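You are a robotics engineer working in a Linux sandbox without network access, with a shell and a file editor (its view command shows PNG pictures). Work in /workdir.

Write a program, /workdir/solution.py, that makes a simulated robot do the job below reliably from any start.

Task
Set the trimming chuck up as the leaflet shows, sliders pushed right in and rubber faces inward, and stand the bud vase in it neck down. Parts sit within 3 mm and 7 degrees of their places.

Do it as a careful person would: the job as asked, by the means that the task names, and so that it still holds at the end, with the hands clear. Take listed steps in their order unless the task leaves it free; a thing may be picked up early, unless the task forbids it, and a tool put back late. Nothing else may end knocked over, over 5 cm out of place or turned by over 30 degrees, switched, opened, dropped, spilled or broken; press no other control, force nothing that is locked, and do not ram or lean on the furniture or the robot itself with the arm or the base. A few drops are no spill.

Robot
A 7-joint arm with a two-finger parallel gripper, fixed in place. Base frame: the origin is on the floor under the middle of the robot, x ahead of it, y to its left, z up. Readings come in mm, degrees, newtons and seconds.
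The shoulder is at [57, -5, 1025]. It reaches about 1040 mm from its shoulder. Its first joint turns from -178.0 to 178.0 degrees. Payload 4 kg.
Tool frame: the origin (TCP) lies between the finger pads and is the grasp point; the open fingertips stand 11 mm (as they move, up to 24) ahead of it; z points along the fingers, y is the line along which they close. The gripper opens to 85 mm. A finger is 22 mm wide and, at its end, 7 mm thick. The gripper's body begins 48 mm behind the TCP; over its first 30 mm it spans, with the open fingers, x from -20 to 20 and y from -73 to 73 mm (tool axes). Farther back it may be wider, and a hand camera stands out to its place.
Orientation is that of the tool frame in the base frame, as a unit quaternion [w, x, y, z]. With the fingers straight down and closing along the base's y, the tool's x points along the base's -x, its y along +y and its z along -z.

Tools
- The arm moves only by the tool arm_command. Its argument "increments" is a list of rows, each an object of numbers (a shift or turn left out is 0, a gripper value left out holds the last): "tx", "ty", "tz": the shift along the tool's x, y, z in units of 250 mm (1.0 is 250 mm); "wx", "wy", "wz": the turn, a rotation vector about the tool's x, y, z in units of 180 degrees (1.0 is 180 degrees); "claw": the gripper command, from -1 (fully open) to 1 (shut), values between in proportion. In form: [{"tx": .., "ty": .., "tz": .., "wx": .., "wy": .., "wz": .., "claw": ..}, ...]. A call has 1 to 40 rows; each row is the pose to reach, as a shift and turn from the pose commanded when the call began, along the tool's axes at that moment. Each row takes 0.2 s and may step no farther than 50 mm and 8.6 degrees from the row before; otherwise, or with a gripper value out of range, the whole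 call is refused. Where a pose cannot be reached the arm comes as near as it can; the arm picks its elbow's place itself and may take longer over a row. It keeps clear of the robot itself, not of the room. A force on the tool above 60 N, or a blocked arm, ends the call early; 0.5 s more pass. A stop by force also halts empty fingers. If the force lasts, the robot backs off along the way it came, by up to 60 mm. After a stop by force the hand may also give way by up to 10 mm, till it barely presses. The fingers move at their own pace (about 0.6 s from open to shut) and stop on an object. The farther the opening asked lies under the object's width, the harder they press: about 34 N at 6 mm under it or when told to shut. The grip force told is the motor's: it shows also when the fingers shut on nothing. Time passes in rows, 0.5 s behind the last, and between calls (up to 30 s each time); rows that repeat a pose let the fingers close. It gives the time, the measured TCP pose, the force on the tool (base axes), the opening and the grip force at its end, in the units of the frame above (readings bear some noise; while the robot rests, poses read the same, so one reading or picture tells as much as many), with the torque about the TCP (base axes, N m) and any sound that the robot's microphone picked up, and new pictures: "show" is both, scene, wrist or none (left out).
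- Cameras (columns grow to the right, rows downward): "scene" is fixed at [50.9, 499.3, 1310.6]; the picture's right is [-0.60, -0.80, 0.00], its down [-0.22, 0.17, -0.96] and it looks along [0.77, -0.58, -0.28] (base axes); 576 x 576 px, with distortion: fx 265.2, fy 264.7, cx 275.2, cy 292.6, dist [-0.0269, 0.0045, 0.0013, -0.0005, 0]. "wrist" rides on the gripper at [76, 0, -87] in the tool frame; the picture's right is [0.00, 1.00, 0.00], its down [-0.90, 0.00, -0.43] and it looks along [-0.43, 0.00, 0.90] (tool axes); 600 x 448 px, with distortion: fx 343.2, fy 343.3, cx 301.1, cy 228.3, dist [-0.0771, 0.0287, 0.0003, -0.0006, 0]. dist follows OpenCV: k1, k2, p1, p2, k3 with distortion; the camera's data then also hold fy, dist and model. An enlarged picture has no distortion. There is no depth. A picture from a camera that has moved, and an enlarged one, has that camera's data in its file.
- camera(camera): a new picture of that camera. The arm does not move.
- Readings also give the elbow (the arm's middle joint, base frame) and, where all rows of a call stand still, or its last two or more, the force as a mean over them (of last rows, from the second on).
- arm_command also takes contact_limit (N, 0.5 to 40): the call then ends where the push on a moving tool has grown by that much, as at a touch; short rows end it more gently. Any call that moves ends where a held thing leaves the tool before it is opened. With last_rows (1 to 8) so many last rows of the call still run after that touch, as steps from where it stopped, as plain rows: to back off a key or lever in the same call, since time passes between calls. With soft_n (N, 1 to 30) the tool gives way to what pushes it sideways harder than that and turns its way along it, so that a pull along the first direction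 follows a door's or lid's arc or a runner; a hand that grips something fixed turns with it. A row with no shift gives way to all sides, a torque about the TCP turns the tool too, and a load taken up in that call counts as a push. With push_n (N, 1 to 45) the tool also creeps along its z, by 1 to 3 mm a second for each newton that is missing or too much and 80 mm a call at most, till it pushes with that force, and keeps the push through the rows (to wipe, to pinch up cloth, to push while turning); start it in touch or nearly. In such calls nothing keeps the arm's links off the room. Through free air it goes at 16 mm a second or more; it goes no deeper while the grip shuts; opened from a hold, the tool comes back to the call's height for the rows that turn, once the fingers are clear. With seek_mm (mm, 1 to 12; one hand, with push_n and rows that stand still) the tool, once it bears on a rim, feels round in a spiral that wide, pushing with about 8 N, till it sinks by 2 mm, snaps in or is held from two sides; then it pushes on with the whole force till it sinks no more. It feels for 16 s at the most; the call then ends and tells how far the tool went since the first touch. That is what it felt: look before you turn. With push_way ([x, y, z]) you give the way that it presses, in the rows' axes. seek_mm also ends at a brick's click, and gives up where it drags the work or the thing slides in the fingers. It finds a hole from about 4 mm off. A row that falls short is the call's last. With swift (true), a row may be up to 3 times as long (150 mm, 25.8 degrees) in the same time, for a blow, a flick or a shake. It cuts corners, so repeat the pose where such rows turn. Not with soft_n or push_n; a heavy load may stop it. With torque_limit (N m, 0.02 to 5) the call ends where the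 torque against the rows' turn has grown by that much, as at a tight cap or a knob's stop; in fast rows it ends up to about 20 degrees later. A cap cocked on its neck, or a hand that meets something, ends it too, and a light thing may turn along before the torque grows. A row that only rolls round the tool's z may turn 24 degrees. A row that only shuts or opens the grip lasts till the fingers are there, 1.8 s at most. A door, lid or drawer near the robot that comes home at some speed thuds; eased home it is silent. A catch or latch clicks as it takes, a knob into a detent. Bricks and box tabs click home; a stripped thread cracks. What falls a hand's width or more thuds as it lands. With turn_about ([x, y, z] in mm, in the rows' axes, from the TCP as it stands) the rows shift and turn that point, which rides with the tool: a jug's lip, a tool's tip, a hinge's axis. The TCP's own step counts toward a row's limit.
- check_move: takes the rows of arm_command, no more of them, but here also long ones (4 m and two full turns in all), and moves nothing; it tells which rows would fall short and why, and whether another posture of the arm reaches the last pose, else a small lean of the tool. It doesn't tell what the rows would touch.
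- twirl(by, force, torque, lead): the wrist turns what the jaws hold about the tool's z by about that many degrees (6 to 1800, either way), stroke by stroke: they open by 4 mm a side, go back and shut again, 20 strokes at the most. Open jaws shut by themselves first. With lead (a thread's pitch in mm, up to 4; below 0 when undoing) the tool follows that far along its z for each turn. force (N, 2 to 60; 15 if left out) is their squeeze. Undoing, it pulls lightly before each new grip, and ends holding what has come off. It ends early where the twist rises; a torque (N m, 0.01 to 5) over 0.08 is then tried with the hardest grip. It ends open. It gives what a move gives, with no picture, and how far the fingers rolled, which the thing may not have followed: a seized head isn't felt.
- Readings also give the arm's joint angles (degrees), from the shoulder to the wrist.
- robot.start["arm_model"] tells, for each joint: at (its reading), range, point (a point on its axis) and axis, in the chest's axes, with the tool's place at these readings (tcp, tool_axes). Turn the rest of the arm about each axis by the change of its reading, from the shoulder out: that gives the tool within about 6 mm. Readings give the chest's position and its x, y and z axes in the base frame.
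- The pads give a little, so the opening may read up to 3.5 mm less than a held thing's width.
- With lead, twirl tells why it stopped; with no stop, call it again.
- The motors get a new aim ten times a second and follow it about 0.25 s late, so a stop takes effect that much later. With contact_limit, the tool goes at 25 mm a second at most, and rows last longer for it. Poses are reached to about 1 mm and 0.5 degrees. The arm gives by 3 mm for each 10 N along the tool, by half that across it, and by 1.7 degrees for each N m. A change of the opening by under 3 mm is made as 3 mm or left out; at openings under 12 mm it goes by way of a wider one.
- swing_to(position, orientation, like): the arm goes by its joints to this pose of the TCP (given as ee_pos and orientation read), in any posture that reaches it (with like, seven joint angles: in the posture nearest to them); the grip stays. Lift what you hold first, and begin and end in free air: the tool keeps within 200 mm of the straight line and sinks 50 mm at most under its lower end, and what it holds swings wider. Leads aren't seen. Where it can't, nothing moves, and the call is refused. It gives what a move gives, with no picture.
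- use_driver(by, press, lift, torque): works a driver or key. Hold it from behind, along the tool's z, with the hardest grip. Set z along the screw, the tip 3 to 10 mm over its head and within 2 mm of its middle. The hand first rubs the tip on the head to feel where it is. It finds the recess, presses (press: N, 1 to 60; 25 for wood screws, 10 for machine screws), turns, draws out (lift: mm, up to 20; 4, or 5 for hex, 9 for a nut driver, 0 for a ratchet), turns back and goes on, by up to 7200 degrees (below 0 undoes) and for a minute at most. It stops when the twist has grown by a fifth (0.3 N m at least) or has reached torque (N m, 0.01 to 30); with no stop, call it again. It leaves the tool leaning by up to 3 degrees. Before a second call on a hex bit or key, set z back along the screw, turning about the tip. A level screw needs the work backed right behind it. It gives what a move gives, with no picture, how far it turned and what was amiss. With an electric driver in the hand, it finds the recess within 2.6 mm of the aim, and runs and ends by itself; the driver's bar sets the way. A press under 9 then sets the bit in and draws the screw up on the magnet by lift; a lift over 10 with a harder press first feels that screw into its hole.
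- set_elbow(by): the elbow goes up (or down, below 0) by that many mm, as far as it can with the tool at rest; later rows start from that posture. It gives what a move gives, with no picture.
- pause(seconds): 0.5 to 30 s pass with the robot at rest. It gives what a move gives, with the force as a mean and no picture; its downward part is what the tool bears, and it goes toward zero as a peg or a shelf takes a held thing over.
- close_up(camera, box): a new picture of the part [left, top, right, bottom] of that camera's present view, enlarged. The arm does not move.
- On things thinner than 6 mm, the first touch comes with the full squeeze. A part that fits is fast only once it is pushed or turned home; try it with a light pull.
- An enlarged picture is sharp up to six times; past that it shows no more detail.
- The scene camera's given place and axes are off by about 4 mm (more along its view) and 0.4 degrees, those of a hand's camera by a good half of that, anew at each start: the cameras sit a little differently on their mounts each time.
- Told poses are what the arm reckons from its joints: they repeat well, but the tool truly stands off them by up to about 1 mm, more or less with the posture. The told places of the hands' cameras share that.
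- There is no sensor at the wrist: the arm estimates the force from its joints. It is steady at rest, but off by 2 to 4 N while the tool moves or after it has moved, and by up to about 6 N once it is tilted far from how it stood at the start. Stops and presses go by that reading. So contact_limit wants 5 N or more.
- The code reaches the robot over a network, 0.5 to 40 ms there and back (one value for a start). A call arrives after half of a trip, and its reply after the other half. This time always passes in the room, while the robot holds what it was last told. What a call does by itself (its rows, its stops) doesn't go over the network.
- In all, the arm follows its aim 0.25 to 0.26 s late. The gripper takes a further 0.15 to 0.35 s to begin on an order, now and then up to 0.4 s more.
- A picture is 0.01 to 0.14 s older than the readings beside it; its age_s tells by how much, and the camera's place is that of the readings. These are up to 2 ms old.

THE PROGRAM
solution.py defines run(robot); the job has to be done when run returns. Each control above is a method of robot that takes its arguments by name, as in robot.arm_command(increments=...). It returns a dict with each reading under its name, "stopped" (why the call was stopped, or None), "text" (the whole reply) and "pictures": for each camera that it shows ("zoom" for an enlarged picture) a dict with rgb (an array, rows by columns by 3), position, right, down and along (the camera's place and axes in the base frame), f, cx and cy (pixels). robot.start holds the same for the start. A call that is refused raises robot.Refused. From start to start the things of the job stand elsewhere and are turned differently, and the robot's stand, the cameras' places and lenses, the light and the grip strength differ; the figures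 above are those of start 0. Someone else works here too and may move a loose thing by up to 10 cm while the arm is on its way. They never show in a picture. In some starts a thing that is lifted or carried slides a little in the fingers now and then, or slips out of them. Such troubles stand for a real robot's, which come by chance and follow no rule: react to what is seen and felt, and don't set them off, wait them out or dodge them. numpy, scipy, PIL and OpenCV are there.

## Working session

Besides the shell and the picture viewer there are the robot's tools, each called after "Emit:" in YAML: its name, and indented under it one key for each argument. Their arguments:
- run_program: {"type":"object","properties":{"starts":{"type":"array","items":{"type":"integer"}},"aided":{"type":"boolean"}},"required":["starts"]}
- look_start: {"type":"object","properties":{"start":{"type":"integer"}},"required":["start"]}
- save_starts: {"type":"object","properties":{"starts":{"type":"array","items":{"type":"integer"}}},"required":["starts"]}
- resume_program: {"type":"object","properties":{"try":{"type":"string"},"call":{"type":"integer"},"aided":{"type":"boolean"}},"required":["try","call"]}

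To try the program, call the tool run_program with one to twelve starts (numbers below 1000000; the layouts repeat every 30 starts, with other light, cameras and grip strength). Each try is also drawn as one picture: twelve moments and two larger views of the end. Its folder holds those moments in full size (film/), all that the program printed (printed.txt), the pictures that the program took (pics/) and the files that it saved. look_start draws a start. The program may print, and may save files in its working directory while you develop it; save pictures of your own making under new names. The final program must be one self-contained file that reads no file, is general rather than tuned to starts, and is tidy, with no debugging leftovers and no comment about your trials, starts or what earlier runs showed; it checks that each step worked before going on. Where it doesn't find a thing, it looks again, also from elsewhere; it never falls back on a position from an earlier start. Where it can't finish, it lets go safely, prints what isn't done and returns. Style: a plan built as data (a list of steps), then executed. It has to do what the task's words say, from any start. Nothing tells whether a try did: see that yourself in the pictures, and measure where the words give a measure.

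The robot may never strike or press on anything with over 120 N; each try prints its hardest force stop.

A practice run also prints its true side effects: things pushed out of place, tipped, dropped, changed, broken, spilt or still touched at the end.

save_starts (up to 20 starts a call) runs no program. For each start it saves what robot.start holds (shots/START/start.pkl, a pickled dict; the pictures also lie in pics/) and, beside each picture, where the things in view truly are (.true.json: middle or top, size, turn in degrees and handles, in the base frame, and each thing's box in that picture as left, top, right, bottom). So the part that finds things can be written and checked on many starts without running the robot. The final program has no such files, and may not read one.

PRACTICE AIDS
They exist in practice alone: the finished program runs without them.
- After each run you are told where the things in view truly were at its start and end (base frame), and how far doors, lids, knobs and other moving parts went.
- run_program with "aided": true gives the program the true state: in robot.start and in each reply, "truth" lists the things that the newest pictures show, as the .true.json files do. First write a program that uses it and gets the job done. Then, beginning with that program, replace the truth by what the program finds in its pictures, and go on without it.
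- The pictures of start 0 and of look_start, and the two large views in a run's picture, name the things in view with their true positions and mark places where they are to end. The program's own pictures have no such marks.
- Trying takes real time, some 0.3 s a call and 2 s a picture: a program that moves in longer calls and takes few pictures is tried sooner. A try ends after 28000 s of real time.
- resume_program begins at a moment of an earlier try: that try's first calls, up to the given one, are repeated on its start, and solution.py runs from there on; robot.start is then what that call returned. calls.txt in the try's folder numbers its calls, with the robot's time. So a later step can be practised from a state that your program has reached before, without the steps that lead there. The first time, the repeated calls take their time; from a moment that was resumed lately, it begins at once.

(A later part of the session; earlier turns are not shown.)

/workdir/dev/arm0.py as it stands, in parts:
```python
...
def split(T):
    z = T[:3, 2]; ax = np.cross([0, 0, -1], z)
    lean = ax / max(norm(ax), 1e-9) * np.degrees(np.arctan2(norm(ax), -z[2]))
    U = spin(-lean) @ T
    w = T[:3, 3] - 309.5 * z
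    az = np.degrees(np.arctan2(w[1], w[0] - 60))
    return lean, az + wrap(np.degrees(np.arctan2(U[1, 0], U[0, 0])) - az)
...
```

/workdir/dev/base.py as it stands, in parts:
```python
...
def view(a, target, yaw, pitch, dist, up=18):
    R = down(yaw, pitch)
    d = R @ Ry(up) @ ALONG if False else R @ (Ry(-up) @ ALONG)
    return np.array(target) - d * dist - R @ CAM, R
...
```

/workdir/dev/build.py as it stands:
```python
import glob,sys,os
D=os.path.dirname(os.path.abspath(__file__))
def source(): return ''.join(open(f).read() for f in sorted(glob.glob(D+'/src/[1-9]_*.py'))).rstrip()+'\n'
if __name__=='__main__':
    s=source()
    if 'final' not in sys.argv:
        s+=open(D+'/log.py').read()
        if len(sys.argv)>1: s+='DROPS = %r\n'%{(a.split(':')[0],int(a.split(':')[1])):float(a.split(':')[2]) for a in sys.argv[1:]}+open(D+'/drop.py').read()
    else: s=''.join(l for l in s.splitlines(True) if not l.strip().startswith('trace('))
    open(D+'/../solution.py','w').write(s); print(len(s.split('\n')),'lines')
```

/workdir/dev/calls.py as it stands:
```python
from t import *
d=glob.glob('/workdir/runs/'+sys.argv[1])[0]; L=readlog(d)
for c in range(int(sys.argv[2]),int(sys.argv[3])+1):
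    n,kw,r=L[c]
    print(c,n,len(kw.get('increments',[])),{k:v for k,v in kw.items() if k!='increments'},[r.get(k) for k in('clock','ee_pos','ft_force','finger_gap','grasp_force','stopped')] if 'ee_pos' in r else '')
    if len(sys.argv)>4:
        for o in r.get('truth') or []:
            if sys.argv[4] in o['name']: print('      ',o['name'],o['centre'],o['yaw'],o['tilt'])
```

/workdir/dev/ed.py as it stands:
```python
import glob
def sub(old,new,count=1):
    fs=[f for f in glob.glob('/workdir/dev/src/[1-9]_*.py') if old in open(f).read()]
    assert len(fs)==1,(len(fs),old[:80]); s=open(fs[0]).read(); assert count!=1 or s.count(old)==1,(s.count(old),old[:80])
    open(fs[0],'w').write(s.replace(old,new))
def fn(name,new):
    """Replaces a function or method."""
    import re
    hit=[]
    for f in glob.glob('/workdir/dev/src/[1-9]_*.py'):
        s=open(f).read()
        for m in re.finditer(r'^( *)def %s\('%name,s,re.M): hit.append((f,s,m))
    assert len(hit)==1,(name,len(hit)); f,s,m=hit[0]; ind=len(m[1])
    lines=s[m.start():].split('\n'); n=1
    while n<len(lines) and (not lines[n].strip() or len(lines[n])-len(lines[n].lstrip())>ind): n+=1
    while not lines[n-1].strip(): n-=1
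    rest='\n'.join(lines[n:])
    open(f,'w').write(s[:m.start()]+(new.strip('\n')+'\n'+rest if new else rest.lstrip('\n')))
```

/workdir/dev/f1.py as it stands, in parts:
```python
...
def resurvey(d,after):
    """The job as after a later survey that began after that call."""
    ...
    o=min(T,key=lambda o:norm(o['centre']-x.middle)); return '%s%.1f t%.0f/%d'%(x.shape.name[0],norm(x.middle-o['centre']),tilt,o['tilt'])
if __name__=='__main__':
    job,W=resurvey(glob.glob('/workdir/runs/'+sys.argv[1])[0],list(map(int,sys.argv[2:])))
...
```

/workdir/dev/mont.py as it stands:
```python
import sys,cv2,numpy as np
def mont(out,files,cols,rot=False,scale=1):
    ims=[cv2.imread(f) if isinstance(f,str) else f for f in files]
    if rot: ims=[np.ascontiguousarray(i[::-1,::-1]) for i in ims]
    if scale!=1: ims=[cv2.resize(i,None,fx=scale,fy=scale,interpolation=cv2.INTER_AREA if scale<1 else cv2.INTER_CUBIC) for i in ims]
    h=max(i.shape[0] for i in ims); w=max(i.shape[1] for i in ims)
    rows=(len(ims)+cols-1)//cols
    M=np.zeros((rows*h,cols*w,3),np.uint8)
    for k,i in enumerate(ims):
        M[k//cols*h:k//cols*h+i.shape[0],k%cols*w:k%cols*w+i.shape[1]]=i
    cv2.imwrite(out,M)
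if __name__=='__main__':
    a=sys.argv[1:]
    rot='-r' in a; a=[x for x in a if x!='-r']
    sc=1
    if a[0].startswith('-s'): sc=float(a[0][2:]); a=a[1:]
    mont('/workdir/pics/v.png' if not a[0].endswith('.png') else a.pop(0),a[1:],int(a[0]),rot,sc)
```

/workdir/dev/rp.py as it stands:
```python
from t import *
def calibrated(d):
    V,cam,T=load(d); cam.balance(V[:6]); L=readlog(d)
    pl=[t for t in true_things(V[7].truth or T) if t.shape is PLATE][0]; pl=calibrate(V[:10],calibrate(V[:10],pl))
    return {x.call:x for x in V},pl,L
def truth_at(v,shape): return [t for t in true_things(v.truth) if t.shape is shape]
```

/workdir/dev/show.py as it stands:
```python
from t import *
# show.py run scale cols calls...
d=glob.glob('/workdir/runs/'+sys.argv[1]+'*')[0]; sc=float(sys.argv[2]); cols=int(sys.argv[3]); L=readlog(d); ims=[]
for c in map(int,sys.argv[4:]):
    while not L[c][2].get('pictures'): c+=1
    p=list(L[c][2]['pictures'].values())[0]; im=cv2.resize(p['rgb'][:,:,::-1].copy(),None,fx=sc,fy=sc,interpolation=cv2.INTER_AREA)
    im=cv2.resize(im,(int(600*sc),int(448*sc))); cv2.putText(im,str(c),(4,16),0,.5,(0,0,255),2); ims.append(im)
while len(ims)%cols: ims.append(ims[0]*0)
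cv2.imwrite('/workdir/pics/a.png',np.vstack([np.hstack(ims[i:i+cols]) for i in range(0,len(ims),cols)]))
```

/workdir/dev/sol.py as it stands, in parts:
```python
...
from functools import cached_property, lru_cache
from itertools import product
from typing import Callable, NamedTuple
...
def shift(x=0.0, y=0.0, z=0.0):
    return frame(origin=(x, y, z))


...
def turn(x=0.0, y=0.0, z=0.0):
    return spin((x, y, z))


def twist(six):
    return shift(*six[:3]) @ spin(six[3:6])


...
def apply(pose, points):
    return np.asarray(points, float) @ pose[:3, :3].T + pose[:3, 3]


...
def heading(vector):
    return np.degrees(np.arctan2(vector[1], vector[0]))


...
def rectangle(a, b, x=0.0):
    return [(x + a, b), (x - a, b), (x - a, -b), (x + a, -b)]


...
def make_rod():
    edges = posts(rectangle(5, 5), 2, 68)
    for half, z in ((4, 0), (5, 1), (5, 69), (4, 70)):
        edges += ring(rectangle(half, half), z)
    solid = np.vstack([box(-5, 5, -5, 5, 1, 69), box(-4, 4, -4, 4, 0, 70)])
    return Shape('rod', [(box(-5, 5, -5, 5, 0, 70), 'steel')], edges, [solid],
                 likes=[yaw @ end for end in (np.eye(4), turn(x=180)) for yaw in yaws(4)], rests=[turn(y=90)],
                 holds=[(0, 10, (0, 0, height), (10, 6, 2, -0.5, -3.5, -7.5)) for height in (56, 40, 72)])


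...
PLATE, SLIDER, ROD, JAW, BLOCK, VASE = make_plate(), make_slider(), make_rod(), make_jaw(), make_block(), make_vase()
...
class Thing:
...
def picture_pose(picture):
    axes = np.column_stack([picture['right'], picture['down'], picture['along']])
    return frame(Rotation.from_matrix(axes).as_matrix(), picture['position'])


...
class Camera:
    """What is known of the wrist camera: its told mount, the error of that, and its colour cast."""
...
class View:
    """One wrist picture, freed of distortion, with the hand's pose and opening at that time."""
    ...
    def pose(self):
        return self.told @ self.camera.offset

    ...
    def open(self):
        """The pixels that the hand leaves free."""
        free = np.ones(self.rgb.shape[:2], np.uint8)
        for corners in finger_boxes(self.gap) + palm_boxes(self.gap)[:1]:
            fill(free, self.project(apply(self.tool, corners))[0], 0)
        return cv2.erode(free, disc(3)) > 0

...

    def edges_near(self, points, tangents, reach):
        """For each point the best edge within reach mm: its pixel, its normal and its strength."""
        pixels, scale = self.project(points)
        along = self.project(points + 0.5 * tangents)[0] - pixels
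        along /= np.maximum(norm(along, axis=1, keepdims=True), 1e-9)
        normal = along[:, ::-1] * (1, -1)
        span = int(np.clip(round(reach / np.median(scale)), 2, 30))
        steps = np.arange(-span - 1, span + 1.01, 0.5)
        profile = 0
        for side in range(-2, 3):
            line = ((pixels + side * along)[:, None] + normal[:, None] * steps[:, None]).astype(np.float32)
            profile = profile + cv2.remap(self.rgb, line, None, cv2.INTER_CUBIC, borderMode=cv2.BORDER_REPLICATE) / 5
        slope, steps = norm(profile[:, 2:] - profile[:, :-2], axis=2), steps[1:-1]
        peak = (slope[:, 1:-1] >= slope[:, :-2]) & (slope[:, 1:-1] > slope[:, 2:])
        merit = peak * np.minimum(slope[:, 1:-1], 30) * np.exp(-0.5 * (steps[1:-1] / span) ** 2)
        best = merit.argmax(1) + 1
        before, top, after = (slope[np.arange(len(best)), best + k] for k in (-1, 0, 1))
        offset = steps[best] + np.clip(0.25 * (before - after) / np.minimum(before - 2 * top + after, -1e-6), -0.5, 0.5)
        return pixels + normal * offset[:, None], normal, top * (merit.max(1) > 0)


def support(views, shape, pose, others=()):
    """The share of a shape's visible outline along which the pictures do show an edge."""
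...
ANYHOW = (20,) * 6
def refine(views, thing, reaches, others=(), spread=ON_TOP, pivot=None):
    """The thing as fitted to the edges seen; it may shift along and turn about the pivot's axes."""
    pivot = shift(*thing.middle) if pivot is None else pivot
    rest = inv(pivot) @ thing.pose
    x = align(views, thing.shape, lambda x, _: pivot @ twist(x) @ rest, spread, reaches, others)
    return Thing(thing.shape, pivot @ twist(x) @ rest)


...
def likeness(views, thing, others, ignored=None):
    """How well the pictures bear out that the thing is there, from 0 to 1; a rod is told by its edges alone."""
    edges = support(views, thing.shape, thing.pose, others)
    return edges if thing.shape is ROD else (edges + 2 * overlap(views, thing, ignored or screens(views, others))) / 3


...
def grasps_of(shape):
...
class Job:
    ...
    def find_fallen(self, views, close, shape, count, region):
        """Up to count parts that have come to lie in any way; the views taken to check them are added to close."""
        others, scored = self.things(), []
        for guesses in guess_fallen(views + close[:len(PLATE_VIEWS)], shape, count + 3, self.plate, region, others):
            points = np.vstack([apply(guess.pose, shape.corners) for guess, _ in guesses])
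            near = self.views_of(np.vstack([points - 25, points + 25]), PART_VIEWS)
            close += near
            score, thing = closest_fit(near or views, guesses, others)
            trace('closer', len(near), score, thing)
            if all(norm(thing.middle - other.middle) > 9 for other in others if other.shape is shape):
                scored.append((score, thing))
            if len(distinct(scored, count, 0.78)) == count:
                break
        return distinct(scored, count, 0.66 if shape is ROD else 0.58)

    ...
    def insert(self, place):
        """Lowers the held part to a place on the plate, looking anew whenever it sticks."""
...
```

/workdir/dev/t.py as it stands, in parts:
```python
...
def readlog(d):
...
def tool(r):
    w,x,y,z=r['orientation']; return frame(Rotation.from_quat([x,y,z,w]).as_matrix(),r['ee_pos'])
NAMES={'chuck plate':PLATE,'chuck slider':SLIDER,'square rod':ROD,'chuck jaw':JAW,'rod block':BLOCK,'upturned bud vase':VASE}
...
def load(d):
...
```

View /workdir/pics/a.png

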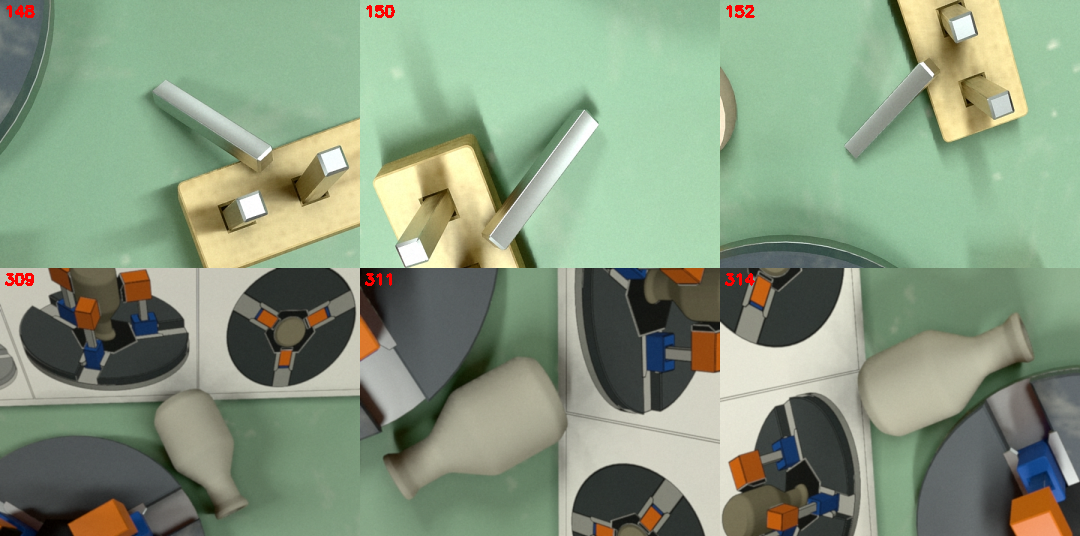

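```bash
cd /workdir/dev; cat > g1.py <<'EOF'
from rp import *
# g1.py run name a b: true places of a part over the calls
L=readlog('/workdir/runs/'+sys.argv[1]); last=None
for i,(n,kw,r) in enumerate(L):
    if int(sys.argv[3])<=i<=int(sys.argv[4]):
        for o in r.get('truth') or []:
            if sys.argv[2] in o['name'] and o['tilt']>3:
                k=(*np.round(o['centre']),round(o['yaw']),o['tilt'])
                if k!=last: print(i,k); last=k
EOF
python3 g1.py 027_start19 rod 120 350; python3 calls.py 027_start19 186 191; python3 calls.py 027_start19 224 230; python3 calls.py 027_start19 262 268; python3 show.py 027_start19 0.45 5 150 222 260 300 346
```

```text
120 (502.0, -209.0, 745.0, 82, 90)
189 (502.0, -209.0, 745.0, 109, 90)
190 (502.0, -217.0, 745.0, -122, 90)
228 (502.0, -217.0, 745.0, -114, 90)
229 (503.0, -223.0, 745.0, 58, 90)
266 (503.0, -223.0, 745.0, -126, 90)
267 (501.0, -238.0, 745.0, -124, 90)
307 (486.0, -265.0, 745.0, -134, 90)
186 close_up 0 {'camera': 'wrist', 'box': [50, 0, 600, 410]} 
187 arm_command 1 {} [283.6, [584.5, 52.3, 892.0], [-0.5, -0.1, -0.2], 0.0, 19.7, None]
188 arm_command 12 {} [286.5, [492.7, -214.0, 807.4], [0.3, 1.2, 0.5], 0.0, 19.7, None]
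189 arm_command 1 {'contact_limit': 5} [288.8, [492.5, -214.1, 774.1], [-1.2, 1.2, 2.0], 0.0, 20.2, "stopped in row 1: the force on the tool changed by as much as was asked; the commanded pose now lies on the row's line, as far along as the tool got"]
190 arm_command 17 {'push_n': 6, 'push_way': [-0.0003862123160850623, -0.00010353168621694315, 0.9999999200606152]} [292.7, [482.6, -278.1, 763.9], [1.0, 4.4, 6.2], 0.0, 19.5, None]
191 arm_command 2 {} [293.6, [481.8, -278.7, 817.6], [0.5, 1.0, 0.3], 0.0, 19.2, None]
224 close_up 0 {'camera': 'wrist', 'box': [221, 101, 377, 217]} 
225 arm_command 1 {} [378.9, [500.2, -220.0, 976.5], [-0.2, 1.3, 0.4], 0.0, 20.1, None]
226 set_elbow 0 {'by': 200} [380.3, [500.4, -220.2, 976.2], [-0.6, 2.1, 0.3], 0.0, 20.4, None]
227 arm_command 25 {} [385.8, [495.0, -224.1, 809.5], [-1.7, 0.0, 1.0], 0.0, 19.8, None]
228 arm_command 1 {'contact_limit': 5} [388.1, [494.7, -224.2, 773.9], [-0.9, 1.7, 2.2], 0.0, 19.5, "stopped in row 1: the force on the tool changed by as much as was asked; the commanded pose now lies on the row's line, as far along as the tool got"]
229 arm_command 17 {'push_n': 6, 'push_way': [-7.652342283037843e-05, 0.00018473101534130366, 0.9999999800093087]} [392.1, [484.8, -288.0, 764.1], [2.7, 2.8, 5.0], 0.0, 19.6, None]
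230 arm_command 2 {} [393.0, [483.9, -288.7, 816.7], [0.3, 1.0, -0.8], 0.0, 19.8, None]
262 close_up 0 {'camera': 'wrist', 'box': [220, 100, 379, 219]} 
263 arm_command 1 {} [475.3, [502.4, -222.3, 976.4], [-0.4, 1.5, -0.2], 0.0, 20.6, None]
264 set_elbow 0 {'by': 200} [476.4, [502.3, -222.3, 976.5], [0.4, 1.6, -0.3], 0.0, 20.1, None]
265 arm_command 25 {} [482.0, [495.0, -229.6, 807.9], [-0.9, 0.6, -0.1], 0.0, 19.8, None]
266 arm_command 1 {'contact_limit': 5} [484.2, [495.4, -229.5, 773.9], [-0.8, 1.3, 1.1], 0.0, 15.5, "stopped in row 1: the force on the tool changed by as much as was asked; the commanded pose now lies on the row's line, as far along as the tool got"]
267 arm_command 17 {'push_n': 6, 'push_way': [-7.652342283037843e-05, 0.00018473101534130366, 0.9999999800093087]} [488.2, [485.6, -291.9, 764.1], [0.5, 3.5, 6.6], 0.0, 20.4, None]
268 arm_command 2 {} [489.1, [483.7, -293.3, 816.2], [0.1, 1.0, -0.1], 0.0, 20.3, None]
```

View /workdir/pics/a.png

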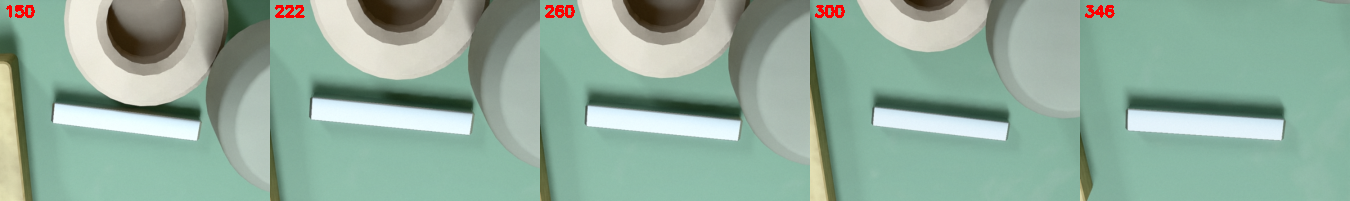

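```bash
cd /workdir/dev; cat log.py; cat rp.py | head -30; head -3 ../runs/025_start19/calls.txt; ls ../runs/025_start19; nproc; df -h /workdir | tail -1
```

```text
# ---- development wrapper (not part of the final program)
import pickle as _pk, traceback as _tb
_TR = []
def trace(*a):
    def f(x):
        if isinstance(x, Thing):
            name = {PLATE: 'chuck plate', SLIDER: 'chuck slider', ROD: 'square rod', JAW: 'chuck jaw', BLOCK: 'rod block', VASE: 'upturned bud vase'}[x.shape]
            T = [o for o in _ROBOT.truth if o['name'] == name]
            tilt = np.degrees(np.arccos(min(1, abs(x.pose[2, 2]))))
            if not T: return '%s@%s' % (name.split()[-1], f(x.middle))
            o = min(T, key=lambda o: norm(o['centre'] - x.middle))
            return '%s-true%s t%.0f/%.0f' % (name.split()[-1], f(x.middle - o['centre']), tilt, o['tilt'])
        if isinstance(x, np.ndarray): return '[' + ' '.join('%.1f' % v for v in x.ravel()) + ']'
        return '%.2f' % x if isinstance(x, (float, np.floating)) else str(x)
    if not _TR: _TR.append(open('trace.txt', 'w'))
    _TR[0].write('%3d ' % _ROBOT.n + ' '.join(map(f, a)) + '\n'); _TR[0].flush()
class _Log:
    n = -1
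    def __init__(s, robot):
        s._r = robot; s.start = robot.start; s.Refused = robot.Refused; s.f = open('log.pkl', 'wb'); s.last = robot.start
        s._put('start', {}, robot.start)
    def _put(s, name, kw, r):
        r = dict(r); s.last = r; s.n += 1
        if r.get('truth') or not s.n: s.truth = r.get('truth') or []
        if r.get('pictures'):
            r['pictures'] = {k: {**p, 'rgb': cv2.imencode('.png', p['rgb'])[1]} for k, p in r['pictures'].items()}
        _pk.dump((name, kw, r), s.f); s.f.flush()
    def __getattr__(s, name):
        def call(**kw):
            r = getattr(s._r, name)(**kw); s._put(name, kw, r); return r
        return call
_run = run
def run(robot):
    global _ROBOT
    _ROBOT = _Log(robot)
    _run(_ROBOT)
from t import *
def calibrated(d):
    V,cam,T=load(d); cam.balance(V[:6]); L=readlog(d)
    pl=[t for t in true_things(V[7].truth or T) if t.shape is PLATE][0]; pl=calibrate(V[:10],calibrate(V[:10],pl))
    return {x.call:x for x in V},pl,L
def truth_at(v,shape): return [t for t in true_things(v.truth) if t.shape is shape]
1 1.5 s arm_command
2 9.4 s swing_to
3 10.1 s arm_command
calls.txt
film
film.png
pics
printed.txt
solution.py
2
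/dev/vda        252G  6.8G   75G   9% /
```

```bash
cd /workdir/dev; python3 - <<'EOF'
from t import *
L=readlog('/workdir/runs/027_start19')
for i in (436,437,438,439,440,441): print(i,L[i][0],list(L[i][2].keys()), list((L[i][2].get('pictures') or {}).keys()))
for i in range(426,435): print(i,L[i][0],L[i][2].get('ft_force'),L[i][2].get('moment'))
EOF
sed -n 436,442p ../runs/027_start19/calls.txt; cat ../runs/025_start19/solution.py | tail -20
```

```text
436 arm_command ['stopped', 'text', 'clock', 'ee_pos', 'orientation', 'ft_force', 'moment', 'finger_gap', 'grasp_force', 'joint angles', 'elbow', "joints allow a turn about the tool's z of", 'chest position', 'chest axes', 'truth', 'pictures'] []
437 arm_command ['stopped', 'text', 'clock', 'ee_pos', 'orientation', 'ft_force', 'mean force', 'moment', 'finger_gap', 'grasp_force', 'joint angles', 'elbow', "joints allow a turn about the tool's z of", 'chest position', 'chest axes', 'truth', 'pictures'] []
438 arm_command ['stopped', 'text', 'clock', 'ee_pos', 'orientation', 'ft_force', 'moment', 'finger_gap', 'grasp_force', 'joint angles', 'elbow', "joints allow a turn about the tool's z of", 'chest position', 'chest axes', 'truth', 'pictures'] []
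439 camera ['stopped', 'text', 'taken', 'truth', 'pictures'] ['wrist']
440 arm_command ['stopped', 'text', 'clock', 'ee_pos', 'orientation', 'ft_force', 'moment', 'finger_gap', 'grasp_force', 'joint angles', 'elbow', "joints allow a turn about the tool's z of", 'chest position', 'chest axes', 'truth', 'pictures'] []
441 camera ['stopped', 'text', 'taken', 'truth', 'pictures'] ['wrist']
426 arm_command [-0.6, 0.7, 0.0] [-0.15, -0.05, 0.13]
427 close_up None None
428 arm_command [-0.2, 0.7, 0.6] [-0.12, -0.04, 0.19]
429 arm_command [0.0, 1.1, 0.5] [-0.14, 0.03, 0.12]
430 arm_command [0.2, 1.1, 0.9] [0.0, 0.15, 0.09]
431 close_up None None
432 arm_command [-0.4, 1.1, -0.8] [-0.17, -0.11, 0.08]
433 arm_command [0.0, -0.3, -0.8] [-0.06, -0.04, 0.1]
434 arm_command [-0.3, -0.6, 0.5] [-0.04, -0.11, 0.1]
436 782.3 s arm_command
437 783.8 s arm_command
438 786.1 s arm_command
439 786.1 s camera
440 787.5 s arm_command
441 787.5 s camera
442 789.7 s arm_command
    except (Trouble, robot.Refused) as trouble:
        print(f'The hand could not be freed: {trouble}.')
    print('Not done:', '; '.join(step.words for step in pending(job)))

def trace(*a): pass
def run(robot):
    arm=Arm(robot) if 'pictures' in robot.start and 'wrist' in robot.start['pictures'] else None
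    if arm is None:
        robot.start['pictures']=robot.camera(camera='wrist')['pictures']; arm=Arm(robot)
    def rod():
        return [(o['centre'],o['yaw'],o['tilt']) for o in robot.camera(camera='wrist')['truth'] if o['name']=='square rod' and o['centre'][2]<750 or 'vase' in o['name']]
    arm.grip(0)
    hand=shift(475,-222,750+24)@turn(z=18)@DOWN@turn(y=0)
    hand=shift(475,-222,750+24)@turn(z=198-40)@DOWN
    for z in (200,150,120,90,60,25): arm.go(shift(z=z)@hand); print(z,rod())
    print(arm.feel((0,0,-35),7),arm.pose[:3,3])
    start=arm.aim; way=np.array([-5,-45,0.])
    reply=robot.pause(seconds=0.5); print(reply['ft_force'])
    print(arm.send([shift(*way*k/10)@start for k in range(1,11)],push_n=10),arm.pose[:3,3]); print(robot.pause(seconds=0.5)['ft_force'])
    arm.aim=arm.pose; arm.go(shift(z=40)@arm.aim); print(rod())
```

```bash
cd /workdir/dev; cat >> log.py <<'EOF'
_vinit = View.__init__
def _vi(self, *a): _vinit(self, *a); self.call = _ROBOT.n
View.__init__ = _vi
_cf = closest_fit
def closest_fit(views, guesses, others):
    with open('cases.pkl', 'ab') as f:
        _pk.dump(([v.call for v in views], [(g.shape.name, g.pose, s) for g, s in guesses], [(o.shape.name, o.pose) for o in others],
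                  views[0].camera.offset, views[0].camera.gain), f)
    return _cf(views, guesses, others)
EOF
python3 - <<'EOF'
s=open('/workdir/dev/log.py').read()
s=s.replace("    global _ROBOT\n","    global _ROBOT\n    if 'wrist' not in (robot.start.get('pictures') or {}): robot.start['pictures'] = robot.camera(camera='wrist')['pictures']\n")
open('/workdir/dev/log.py','w').write(s)
EOF
cat > k1.py <<'EOF'
from f1 import *
# k1.py run calls... : writes the closest_fit cases of later surveys
for a in sys.argv[1:]:
    run,*calls=a.split(':'); d='/workdir/runs/'+run; cf=sol.__dict__.setdefault('cf0',sol.closest_fit); out=open(d+'/cases.pkl','wb'); sol.trace0=lambda *a:None
    def hook(views,guesses,others):
        if views[0].zoom and len(views)<=3: pickle.dump(([v.call for v in views],[(g.shape.name,g.pose,s) for g,s in guesses],[(o.shape.name,o.pose) for o in others],views[0].camera.offset,views[0].camera.gain),out)
        return cf(views,guesses,others)
    sol.closest_fit=hook; resurvey(d,list(map(int,calls))); out.close()
EOF
for r in 023_start19 023_start22 023_start25 023_start3 026_start19 026_start3 027_start0 027_start12 027_start19 027_start5; do echo $r $(grep TROUBLE ../runs/$r/trace.txt | awk '{print $1}' | head -8); done
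```

```text
023_start19 120 183 254 287 320 354 403 436
023_start22 115 174
023_start25 118 178
023_start3 115 173
026_start19 120
026_start3 115
027_start0 116 276 351 428
027_start12 30 144 301 348
027_start19 119 190 229 267 307 435 465 495
027_start5 115 220 356 469 578 639 692 802
```

```bash
cd /workdir/dev; (python3 k1.py 023_start19:120:254 023_start22:115:174 023_start25:118:178 023_start3:115:173 026_start19:120 026_start3:115 026_start0:116:187 >/tmp/k1a.txt 2>&1 &) ; python3 k1.py 027_start0:116:276:351:428 027_start12:144:301:348 027_start19:119:190:435 027_start5:115:220:356 2>&1 | tail -3; sleep 60; tail -3 /tmp/k1a.txt
```

```text
Still running in the background as job /tmp/bash_jobs.1000/785b02d060e4 (pid 7255).
```

```bash
cd /workdir/dev; cat /tmp/bash_jobs.1000/785b02d060e4/stdout | cut -c1-150; cat > k2.py <<'EOF'
from t import *
# collects the closest_fit cases of runs into /tmp/cases/*.pkl (views and truth included)
os.makedirs('/tmp/cases',exist_ok=True)
for d in sorted(sum((glob.glob('/workdir/runs/'+a) for a in sys.argv[1:]),[])):
    if not os.path.exists(d+'/cases.pkl'): continue
    L=readlog(d); f=open(d+'/cases.pkl','rb'); seen=[]
    while True:
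        try: calls,guesses,others,offset,gain=pickle.load(f)
        except (EOFError,pickle.UnpicklingError): break
        if len(calls)>3: continue
        m=guesses[0][1][:3,3]; name=guesses[0][0]
        pics=[]
        for c in calls:
            last=next(L[i][2] for i in range(c,-1,-1) if 'ee_pos' in L[i][2]); pics.append((L[c][2]['pictures']['zoom'],tool(last),last['finger_gap']))
        T=[o for c in range(max(0,calls[0]-30),calls[-1]+1) if L[c][0] in('camera','close_up') for o in L[c][2].get('truth') or [] if o['name'] in NAMES and NAMES[o['name']].name==name]
        T=list({tuple(np.round(o['centre'])):o for o in T}.values())
        if sum(n==name and norm(q-m)<25 for n,q in seen)>=2: continue
        seen.append((name,m)); r=L[0][2]
        pickle.dump((pics,guesses,others,offset,gain,inv(tool(r))@picture_pose(r['pictures']['wrist']),T),open('/tmp/cases/%s_%s_%04d_%d.pkl'%(name,os.path.basename(d).replace('start',''),calls[0],len(seen)),'wb'))
EOF
python3 k2.py '02[3-7]*'; ls /tmp/cases | wc -l
cat > k3.py <<'EOF'
from t import *
from multiprocessing import Pool
SH={s.name:s for s in (PLATE,SLIDER,ROD,JAW,BLOCK,VASE)}; sol.trace=lambda *a:None; cv2.setNumThreads(1)
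def case(f):
    pics,guesses,others,offset,gain,mount,T=pickle.load(open(f,'rb')); cam=Camera(mount); cam.offset,cam.gain=offset,gain
    return [View(*p,cam) for p in pics],[(Thing(SH[n],p),sol.ANYHOW if s==ANYHOW else sol.ON_TOP) for n,p,s in guesses],[Thing(SH[n],p) for n,p in others],T
def one(f):
    V,G,O,T=case(f); t0=time.time(); s,th=sol.closest_fit(V,G,O); dt=time.time()-t0
    o=min(T,key=lambda o:norm(o['centre']-th.middle)) if T else None; tilt=np.degrees(np.arccos(np.clip(th.pose[2,2],-1,1)))
    near=min([norm(np.subtract(q['centre'],g.middle)) for q in T for g,_ in G]+[999]); known=min([norm(x.middle-th.middle) for x in O if x.shape is th.shape]+[999])<9
    return os.path.basename(f)[:-4],s,norm(o['centre']-th.middle) if o else 999,tilt,o['tilt'] if o else -1,near,known,dt
if __name__=='__main__':
    R=Pool(2).map(one,sorted(glob.glob('/tmp/cases/'+sys.argv[1]+'*')),1)
    good=[r for r in R if r[2]<3.5 and not r[6]]; print('good',len(good),np.sort([r[1] for r in good]).round(2),'time %.1f'%np.mean([r[7] for r in R]))
    print('known',sum(r[6] for r in R)); print('false',np.sort([r[1] for r in R if r[2]>=3.5 and r[5]>35 and not r[6]]).round(2))
    for r in R:
        if not r[6] and (r[2]>=3.5 and (r[5]<=35 or r[1]>.58) or r[2]<3.5 and r[1]<.7): print('%s %.2f err %.1f t%.0f/%d guess %.0f'%r[:6])
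EOF
export OMP_NUM_THREADS=1 OPENBLAS_NUM_THREADS=1; python3 k3.py ''
```

```text
   time 8 [('slider', 0), ('slider', 1), ('slider', 2)]
   time 9 [('slider', 0), ('slider', 1), ('slider', 2)]
   time 21 [('rod', 0), ('rod', 1), ('slider', 0), ('slider', 1), ('slider', 2)]
32
good 23 [0.77 0.81 0.82 0.83 0.83 0.84 0.85 0.85 0.86 0.86 0.88 0.88 0.88 0.88 0.88 0.89 0.9  0.91 0.92 0.92 0.93 0.93 0.95] time 0.8
known 0
false [0.22 0.25 0.4  0.44 0.45 0.46 0.61]
vase_027_0_0314_3 0.63 err 21.3 t90/90 guess 21
vase_027_0_0314_4 0.61 err 45.6 t67/90 guess 27
vase_027_0_0321_6 0.61 err 181.7 t90/90 guess 178
```

```bash
cd /workdir/dev; ls /tmp/cases | tr '\n' ' '; cat /tmp/k1a.txt | cut -c1-120 | tail -5; ls -la ../runs/027_start5/cases.pkl; python3 - <<'EOF'
from k3 import *
for f in sorted(glob.glob('/tmp/cases/rod_027_5*')):
    print(one(f)); V,G,O,T=case(f)
    for g,s in G: print('   ',g.middle,g.pose[:3,2],s is sol.ANYHOW)
EOF
```

```text
rod_023_19_0155_1.pkl rod_023_19_0287_2.pkl rod_023_22_0144_1.pkl rod_023_22_0202_3.pkl rod_023_22_0210_2.pkl rod_023_25_0150_1.pkl rod_023_25_0208_2.pkl rod_023_3_0145_1.pkl rod_023_3_0202_2.pkl rod_023_3_0202_3.pkl rod_023_3_0218_4.pkl rod_026_0_0154_1.pkl rod_026_0_0218_2.pkl rod_026_19_0154_1.pkl rod_026_3_0152_1.pkl rod_027_0_0148_1.pkl rod_027_0_0148_2.pkl rod_027_12_0174_1.pkl rod_027_19_0152_1.pkl rod_027_19_0224_2.pkl vase_027_0_0314_3.pkl vase_027_0_0314_4.pkl vase_027_0_0321_6.pkl vase_027_0_0325_5.pkl vase_027_0_0340_7.pkl vase_027_0_0340_8.pkl vase_027_0_0348_9.pkl vase_027_0_0399_10.pkl vase_027_0_0424_11.pkl vase_027_12_0332_2.pkl vase_027_12_0380_3.pkl vase_027_19_0465_3.pkl    time 26 [('rod', 0), ('slider', 0), ('slider', 1), ('slider', 2)]
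   time 606 [('slider', 0), ('slider', 1), ('slider', 2)]
   time 8 [('slider', 0), ('slider', 1), ('slider', 2)]
   time 9 [('slider', 0), ('slider', 1), ('slider', 2)]
   time 21 [('rod', 0), ('rod', 1), ('slider', 0), ('slider', 1), ('slider', 2)]
-rw-r--r-- 1 agent agent 0 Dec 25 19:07 ../runs/027_start5/cases.pkl
```

```bash
cd /workdir/dev; grep -n "fallen" ../runs/027_start5/trace.txt | head -5 | cut -c1-260; export OMP_NUM_THREADS=1 OPENBLAS_NUM_THREADS=1; timeout 200 python3 f1.py 027_start5 115 | cut -c1-200 | tail -12
```

```text
50:139 fallen rod [547.5 -152.5 745.5] 0.44 rod-true[3.0 5.8 15.5] t0/67 0.46 rod-true[-3.7 12.0 -14.5] t90/67 0.41 rod-true[1.2 13.0 -14.2] t28/67
51:139 fallen rod [545.0 -147.5 793.5] 0.43 rod-true[0.5 13.0 15.5] t0/67 0.48 rod-true[-3.8 11.8 -14.5] t90/67 0.48 rod-true[8.4 18.4 11.2] t39/67
52:139 fallen rod [535.0 -87.5 865.5] 0.14 rod-true[30.7 71.4 90.5] t6/6
53:139 fallen rod [502.5 -222.5 809.5] 0.53 rod-true[0.5 -27.6 -6.5] t0/0 0.33 rod-true[-3.8 -26.8 -36.5] t90/0 0.65 rod-true[1.2 -30.6 11.6] t11/0
58:180 fallen rod [547.5 -152.5 745.5] 0.44 rod-true[3.0 5.8 15.5] t0/67 0.47 rod-true[-3.7 12.0 -14.5] t90/67 0.41 rod-true[1.2 13.0 -14.2] t28/67
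    closer 3 0.63 r20.9 t27/67
    closer 3 0.45 r17.6 t90/67
    rods [3.9 9.8 7.2]
    fallen rod [547.5 -152.5 746.0] 0.44 r23.5 t0/67 0.47 r18.9 t90/67 0.45 r18.6 t30/67
    fallen rod [545.0 -147.5 794.0] 0.43 r20.6 t0/67 0.50 r18.7 t90/67 0.49 r22.6 t38/67
    fallen rod [535.0 -87.5 866.0] 0.11 r107.3 t16/6
    fallen rod [502.5 -222.5 810.0] 0.56 r27.9 t0/0 0.71 r33.0 t12/0
    closer 3 0.58 r31.4 t13/0
    closer 3 0.63 r20.9 t27/67
    closer 3 0.45 r17.6 t90/67
    survey 740.01 p0.6 t0/0 b1.0 t0/0 s1.0 t0/0 s0.5 t0/0 s0.7 t0/0 r1.0 t0/0 r1.4 t0/6 j0.6 t0/0 j0.4 t0/0 j0.9 t0/0 v0.6 t0/0
   time 28 [('slider', 0), ('slider', 1), ('slider', 2)]
```

```bash
cd /workdir/dev; export OMP_NUM_THREADS=1 OPENBLAS_NUM_THREADS=1; timeout 300 python3 k1.py 027_start5:115:356 | cut -c1-200 | tail; ls -la ../runs/027_start5/cases.pkl; python3 k2.py 027_start5; ls /tmp/cases | grep 027_5
```

```text
   time 29 [('slider', 0), ('slider', 1), ('slider', 2)]
   time 21 [('rod', 0), ('rod', 1), ('slider', 0), ('slider', 1), ('slider', 2)]
-rw-r--r-- 1 agent agent 26707 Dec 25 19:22 ../runs/027_start5/cases.pkl
rod_027_5_0143_1.pkl
rod_027_5_0143_4.pkl
rod_027_5_0188_3.pkl
rod_027_5_0195_2.pkl
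rod_027_5_0415_5.pkl
```

```bash
cd /workdir/dev; cat > /tmp/e1.py <<'EOF'
import sys; sys.path.insert(0,'/workdir/dev')
from ed import *
fn('closest_fit','''
def closest_fit(views, guesses, others):
    """The pose that fits close views best, sought by shaking the best guesses; to lie flat is likelier than to lean."""
    def settled(guess, spread):
        fit = refine(views, face_up(guess), (8, 5, 3, 1.5, 1), others, spread)
        score = (2 * likeness(views, face_up(fit), others) + likeness(views, face_up(fit), [])) / 3
        return score - 0.05 * (spread is ANYHOW), face_up(fit), spread

    dice, scored = np.random.default_rng(0), [settled(*guess) for guess in guesses]
    for k in range(80):
        scored.sort(key=lambda entry: -entry[0])
        if scored[0][0] > 0.85 and k >= 20:
            break
        _, thing, spread = scored[dice.integers(min(len(scored), 4))]
        spread = ANYHOW if k % 3 == 2 else spread
        jolt = twist(dice.normal(size=6) * np.array(spread) * (0.45, 0.45, 0.45, 0.8, 0.8, 0.8))
        scored.append(settled(Thing(thing.shape, shift(*thing.middle) @ jolt @ shift(*-thing.middle) @ thing.pose), spread))
    return max(scored, key=lambda entry: entry[0])[:2]
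''')
fn('face_up','''
def face_up(thing):
    """A lying rod rolled so that a side faces up: its sides mirror the table, so pictures hardly tell."""
    lying = thing.shape is ROD and abs(thing.pose[2, 2]) < 0.95
    return Thing(ROD, thing.pose @ turn(z=heading(thing.pose[2, :2]))) if lying else thing
''')
EOF
cp -r src src_bak_027; python3 /tmp/e1.py; export OMP_NUM_THREADS=1 OPENBLAS_NUM_THREADS=1; time python3 k3.py ''
```

```text
good 24 [0.81 0.82 0.82 0.82 0.83 0.84 0.84 0.85 0.85 0.87 0.87 0.87 0.88 0.88 0.88 0.89 0.89 0.9  0.91 0.91 0.92 0.93 0.93 0.95] time 7.1
known 0
false [0.21 0.24 0.51 0.51 0.53 0.57 0.57 0.63]
rod_027_5_0143_1 0.75 err 35.2 t14/0 guess 28
rod_027_5_0143_4 0.75 err 35.2 t14/0 guess 28
rod_027_5_0188_3 0.60 err 36.7 t35/67 guess 19
rod_027_5_0195_2 0.61 err 9.3 t36/67 guess 19
vase_027_0_0314_4 0.63 err 45.3 t66/90 guess 27
vase_027_0_0321_6 0.63 err 177.7 t90/90 guess 178
real	2m13.860s
user	4m21.654s
sys	0m0.324s
```

```bash
cd /workdir/dev; python3 -c "import cv2; print(cv2.__version__, hasattr(cv2,'createLineSegmentDetector'))"; cat > /tmp/e1.py <<'EOF'
import sys; sys.path.insert(0,'/workdir/dev')
from ed import *
fn('closest_fit','''
def rods_along_edges(views, spot, others):
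    """Rods laid along the lines in space that straight edges of two views have in common, the likeliest first."""
    rods, sights = [], [(view.pose[:3, 3], view.straight_edges()) for view in views]
    for (eye, edges), (other_eye, other_edges) in permutations(sights, 2):
        for rays, normal in product(edges, np.cross(other_edges[:, 0], other_edges[:, 1])):
            ends = eye + rays * ((other_eye - eye) @ normal / (rays @ normal + 1e-12))[:, None]
            if 55 < norm(ends[1] - ends[0]) < 80 and norm(ends.mean(0) - spot) < 45:
                slant = np.degrees(np.arccos((ends[1, 2] - ends[0, 2]) / norm(ends[1] - ends[0])))
                line = shift(*ends.mean(0)) @ turn(z=heading(ends[1] - ends[0])) @ turn(y=slant)
                rods += [Thing(ROD, line @ shift(x, y, -35)) for x, y in rectangle(5, 5)]
    rods = [rod for rod in rods if not clashes(rod, others)]
    return sorted(rods, key=lambda rod: -support(views, ROD, rod.pose, others))


def clashes(thing, others):
    """Whether the core of a thing lies inside one of the others."""
    core = apply(thing.pose, thing.shape.middle + 0.6 * (thing.shape.points - thing.shape.middle))
    return any(((apply(inv(other.pose), core) @ planes[:, :3].T + planes[:, 3]).max(1) < -0.5).any()
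               for other in others for planes in other.shape.solids)


def closest_fit(views, guesses, others):
    """The pose that fits close views best, sought round some guesses; to lie flat is likelier than to lean."""
    def settled(guess, spread, reaches):
        fit = face_up(refine(views, face_up(guess), reaches, others, spread))
        score = (2 * likeness(views, fit, others) + likeness(views, fit, [])) / 3
        return score - 0.05 * (spread is ANYHOW) - 0.3 * clashes(fit, others), fit, spread

    scored = [settled(guess, spread, (5, 3, 1.5, 1)) for guess, spread in guesses]
    if guesses[0][0].shape is ROD:
        for rod in rods_along_edges(views, np.mean([guess.middle for guess, _ in guesses], 0), others)[:10]:
            scored.append(settled(rod, ANYHOW, (3, 1.5, 1)))
    return max(scored, key=lambda entry: entry[0])[:2]
''')
sub('from itertools import product','from itertools import permutations, product')
sub('''    def edges_near(self''','''    def straight_edges(self):
        """The longest straight edges in the picture, each as the two rays through its ends."""
        found = cv2.createLineSegmentDetector().detect(self.rgb.mean(2).clip(0, 255).astype(np.uint8))[0]
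        ends = np.zeros((0, 2, 2)) if found is None else found.reshape(-1, 2, 2)
        ends = ends[np.argsort(-norm(ends[:, 1] - ends[:, 0], axis=1))[:30]]
        return np.dstack([(ends - self.centre) / self.focal, np.ones((len(ends), 2))]) @ self.pose[:3, :3].T

    def edges_near(self''')
EOF
python3 /tmp/e1.py; export OMP_NUM_THREADS=1 OPENBLAS_NUM_THREADS=1; time python3 k3.py 'rod'
```

```text
4.12.0 True
good 22 [0.71 0.75 0.76 0.77 0.81 0.82 0.82 0.82 0.85 0.85 0.85 0.85 0.88 0.88 0.89 0.9  0.91 0.91 0.92 0.92 0.93 0.95] time 2.3
known 0
false [0.44]
rod_027_5_0143_1 0.58 err 30.3 t88/0 guess 28
rod_027_5_0143_4 0.58 err 30.3 t88/0 guess 28
real	0m29.886s
user	0m58.680s
sys	0m0.183s
```

```bash
cd /workdir/dev; cat > /tmp/e1.py <<'EOF'
import sys; sys.path.insert(0,'/workdir/dev')
from ed import *
fn('closest_fit','''
def closest_fit(views, guesses, others):
    """The pose that fits close views best, sought round some guesses; to lie flat is likelier than to lean."""
    scored, dice = [], np.random.default_rng(0)

    def settle(guess, spread, reaches):
        fit = face_up(refine(views, face_up(guess), reaches, others, spread))
        score = (2 * likeness(views, fit, others) + likeness(views, fit, [])) / 3
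        scored.append((score - 0.05 * (spread is ANYHOW) - 0.3 * clashes(fit, others), fit, spread))
        scored.sort(key=lambda entry: -entry[0])

    for guess, spread in guesses:
        settle(guess, spread, (5, 3, 1.5, 1))
    if scored[0][1].shape is ROD:
        for rod in rods_along_edges(views, scored[0][1].middle, others)[:10]:
            settle(rod, ANYHOW, (3, 1.5, 1))
    for k in range(60):
        if scored[0][0] > 0.85 or scored[0][1].shape is ROD:
            break
        _, thing, spread = scored[dice.integers(min(len(scored), 4))]
        spread = ANYHOW if k % 3 == 2 else spread
        jolt = twist(dice.normal(size=6) * spread * (0.45, 0.45, 0.45, 0.8, 0.8, 0.8))
        settle(Thing(thing.shape, shift(*thing.middle) @ jolt @ shift(*-thing.middle) @ thing.pose), spread, (8, 5, 3, 1.5, 1))
    return scored[0][:2]
''')
EOF
python3 /tmp/e1.py; sed -i "s/    print('known'/    print('errs',np.sort([r[2] for r in good]).round(1),'tilt',np.sort([min(abs(r[3]-r[4]),abs(180-r[3]-r[4])) for r in good]).round())\n    print('known'/" k3.py; export OMP_NUM_THREADS=1 OPENBLAS_NUM_THREADS=1; time python3 k3.py ''
```

```text
good 26 [0.71 0.75 0.76 0.77 0.81 0.82 0.82 0.82 0.85 0.85 0.85 0.85 0.87 0.88 0.88 0.88 0.88 0.89 0.9  0.91 0.91 0.92 0.92 0.93 0.93 0.95] time 3.5
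errs [0.6 0.6 0.7 0.7 0.8 1.  1.  1.1 1.1 1.1 1.1 1.2 1.3 1.3 1.3 1.3 1.3 1.4 1.6 1.7 1.8 1.9 2.1 2.1 2.2 3.1] tilt [0. 0. 0. 0. 0. 0. 0. 0. 0. 0. 0. 0. 0. 0. 0. 0. 0. 0. 0. 0. 0. 0. 0. 0. 0. 1.]
known 0
false [0.26 0.28 0.44 0.49 0.52 0.53 0.54 0.63]
rod_027_5_0143_1 0.58 err 30.3 t88/0 guess 28
rod_027_5_0143_4 0.58 err 30.3 t88/0 guess 28
vase_027_0_0314_4 0.83 err 3.9 t90/90 guess 27
vase_027_0_0321_6 0.63 err 177.6 t90/90 guess 178
real	1m6.873s
user	2m9.821s
sys	0m0.243s
```

```bash
cd /workdir/dev; cat > /tmp/e1.py <<'EOF'
import sys; sys.path.insert(0,'/workdir/dev')
from ed import *
sub('''rests=[turn(y=90)],
                 holds=[(0, 56, (0, 0, 93), (6, 3)), (0, 56, (0, 0, 76), (12,))])''','''rests=[turn(y=90), turn(x=180)],
                 holds=[(0, 56, (0, 0, 93), (6, 3)), (0, 56, (0, 0, 76), (12,)), (0, 26, (0, 0, 17), (12, 7))])''')
sub("0.66 if shape is ROD else 0.58","0.65")
EOF
python3 /tmp/e1.py; python3 - <<'EOF'
from t import *
for g in grasps_of(VASE):
    if g.width==26: print(g.pose[:3,2],g.pose[:3,3],g.cost)
EOF
python3 build.py
```

```text
[-0.97  0.    0.26] [11.59 -0.   13.89] 2.4
[-0.97  0.    0.26] [16.42 -0.   12.6 ] 2.75
[-1. -0. -0.] [12.  0. 17.] 2.4
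[-1. -0. -0.] [17.  0. 17.] 2.75
[-0.97 -0.   -0.26] [11.59  0.   20.11] 2.4
[-0.97 -0.   -0.26] [16.42  0.   21.4 ] 2.75
[-0.87 -0.   -0.5 ] [14.72  0.   25.5 ] 2.75
[ 0.87 -0.   -0.5 ] [-14.72   0.    25.5 ] 2.75
[ 0.97 -0.   -0.26] [-11.59   0.    20.11] 2.4
[ 0.97 -0.   -0.26] [-16.42   0.    21.4 ] 2.75
[ 1. -0. -0.] [-12.   0.  17.] 2.4
[ 1. -0. -0.] [-17.   0.  17.] 2.75
[0.97 0.   0.26] [-11.59  -0.    13.89] 2.4
[0.97 0.   0.26] [-16.42  -0.    12.6 ] 2.75
[ 0.97 -0.    0.26] [-11.59   0.    13.89] 2.4
[ 0.97 -0.    0.26] [-16.42   0.    12.6 ] 2.75
[ 1. -0. -0.] [-12.   0.  17.] 2.4
[ 1. -0. -0.] [-17.   0.  17.] 2.75
[ 0.97 -0.   -0.26] [-11.59   0.    20.11] 2.4
[ 0.97 -0.   -0.26] [-16.42   0.    21.4 ] 2.75
[ 0.87 -0.   -0.5 ] [-14.72   0.    25.5 ] 2.75
[-0.87  0.   -0.5 ] [14.72 -0.   25.5 ] 2.75
[-0.97  0.   -0.26] [11.59 -0.   20.11] 2.4
[-0.97  0.   -0.26] [16.42 -0.   21.4 ] 2.75
[-1.  0. -0.] [12. -0. 17.] 2.4
[-1.  0. -0.] [17. -0. 17.] 2.75
[-0.97  0.    0.26] [11.59 -0.   13.89] 2.4
[-0.97  0.    0.26] [16.42 -0.   12.6 ] 2.75
1766 lines
```

Emit:
resume_program:
  try: "027_start19"
  call: 438
  aided: true

```text
start 19: the program ran to its end; ended at 1761 s after 434 calls; force stops 0; side effects: none; picture: runs/028_start19/film.png
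truly, at the start (base frame, mm): chuck plate middle [558.0, 3.0, 753.0], turned -88.0 degrees; chuck slider middle [394.0, 55.0, 758.0], turned -162.0 degrees; square rod middle [440.0, -172.0, 781.0], turned -112.0 degrees; chuck jaw middle [386.0, 233.0, 754.0], turned 150.0 degrees; chuck slider middle [634.0, 185.0, 758.0], turned -90.0 degrees; square rod middle [426.0, -206.0, 781.0], turned -112.0 degrees; chuck jaw middle [460.0, 237.0, 754.0], turned 99.0 degrees; chuck slider middle [535.0, 177.0, 758.0], turned 16.0 degrees; square rod middle [412.0, -239.0, 781.0], turned -112.0 degrees; chuck jaw middle [629.0, 251.0, 754.0], turned -112.0 degrees; upturned bud vase middle [565.0, -212.0, 793.0], turned -118.0 degrees
truly, at the end (base frame, mm): chuck plate middle [558.0, 3.0, 753.0], turned -88.0 degrees; chuck slider middle [502.0, 2.0, 770.0], turned -178.0 degrees; square rod middle [584.0, 52.0, 803.0], turned -28.0 degrees; chuck jaw middle [580.0, 44.0, 836.0], turned 62.0 degrees; chuck slider middle [584.0, 53.0, 770.0], turned -118.0 degrees; square rod middle [588.0, -43.0, 803.0], turned 32.0 degrees; chuck jaw middle [584.0, -36.0, 836.0], turned -58.0 degrees; chuck slider middle [588.0, -44.0, 770.0], turned -58.0 degrees; square rod middle [503.0, 2.0, 803.0], turned -88.0 degrees; chuck jaw middle [512.0, 2.0, 836.0], turned -178.0 degrees; upturned bud vase middle [700.0, 39.0, 768.0], turned -1.0 degrees; leaflet middle [829.0, 32.0, 873.0], turned -91.0 degrees; bisque collar middle [528.0, -171.0, 755.0], turned -90.0 degrees
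Trouble: no vase can be reached.
Trouble: no vase can be reached.
Trouble: no vase can be reached.
Trouble: no vase can be reached.
Trouble: no vase can be reached.
Trouble: no vase can be reached.
Trouble: no vase can be reached.
Trouble: no vase can be reached.
Trouble: no vase can be reached.
Trouble: no vase can be reached.
Trouble: no vase can be reached.
Trouble: no vase can be reached.
Trouble: no vase can be reached.
Trouble: no vase can be reached.
Not done: stand the vase neck down between the jaws
```

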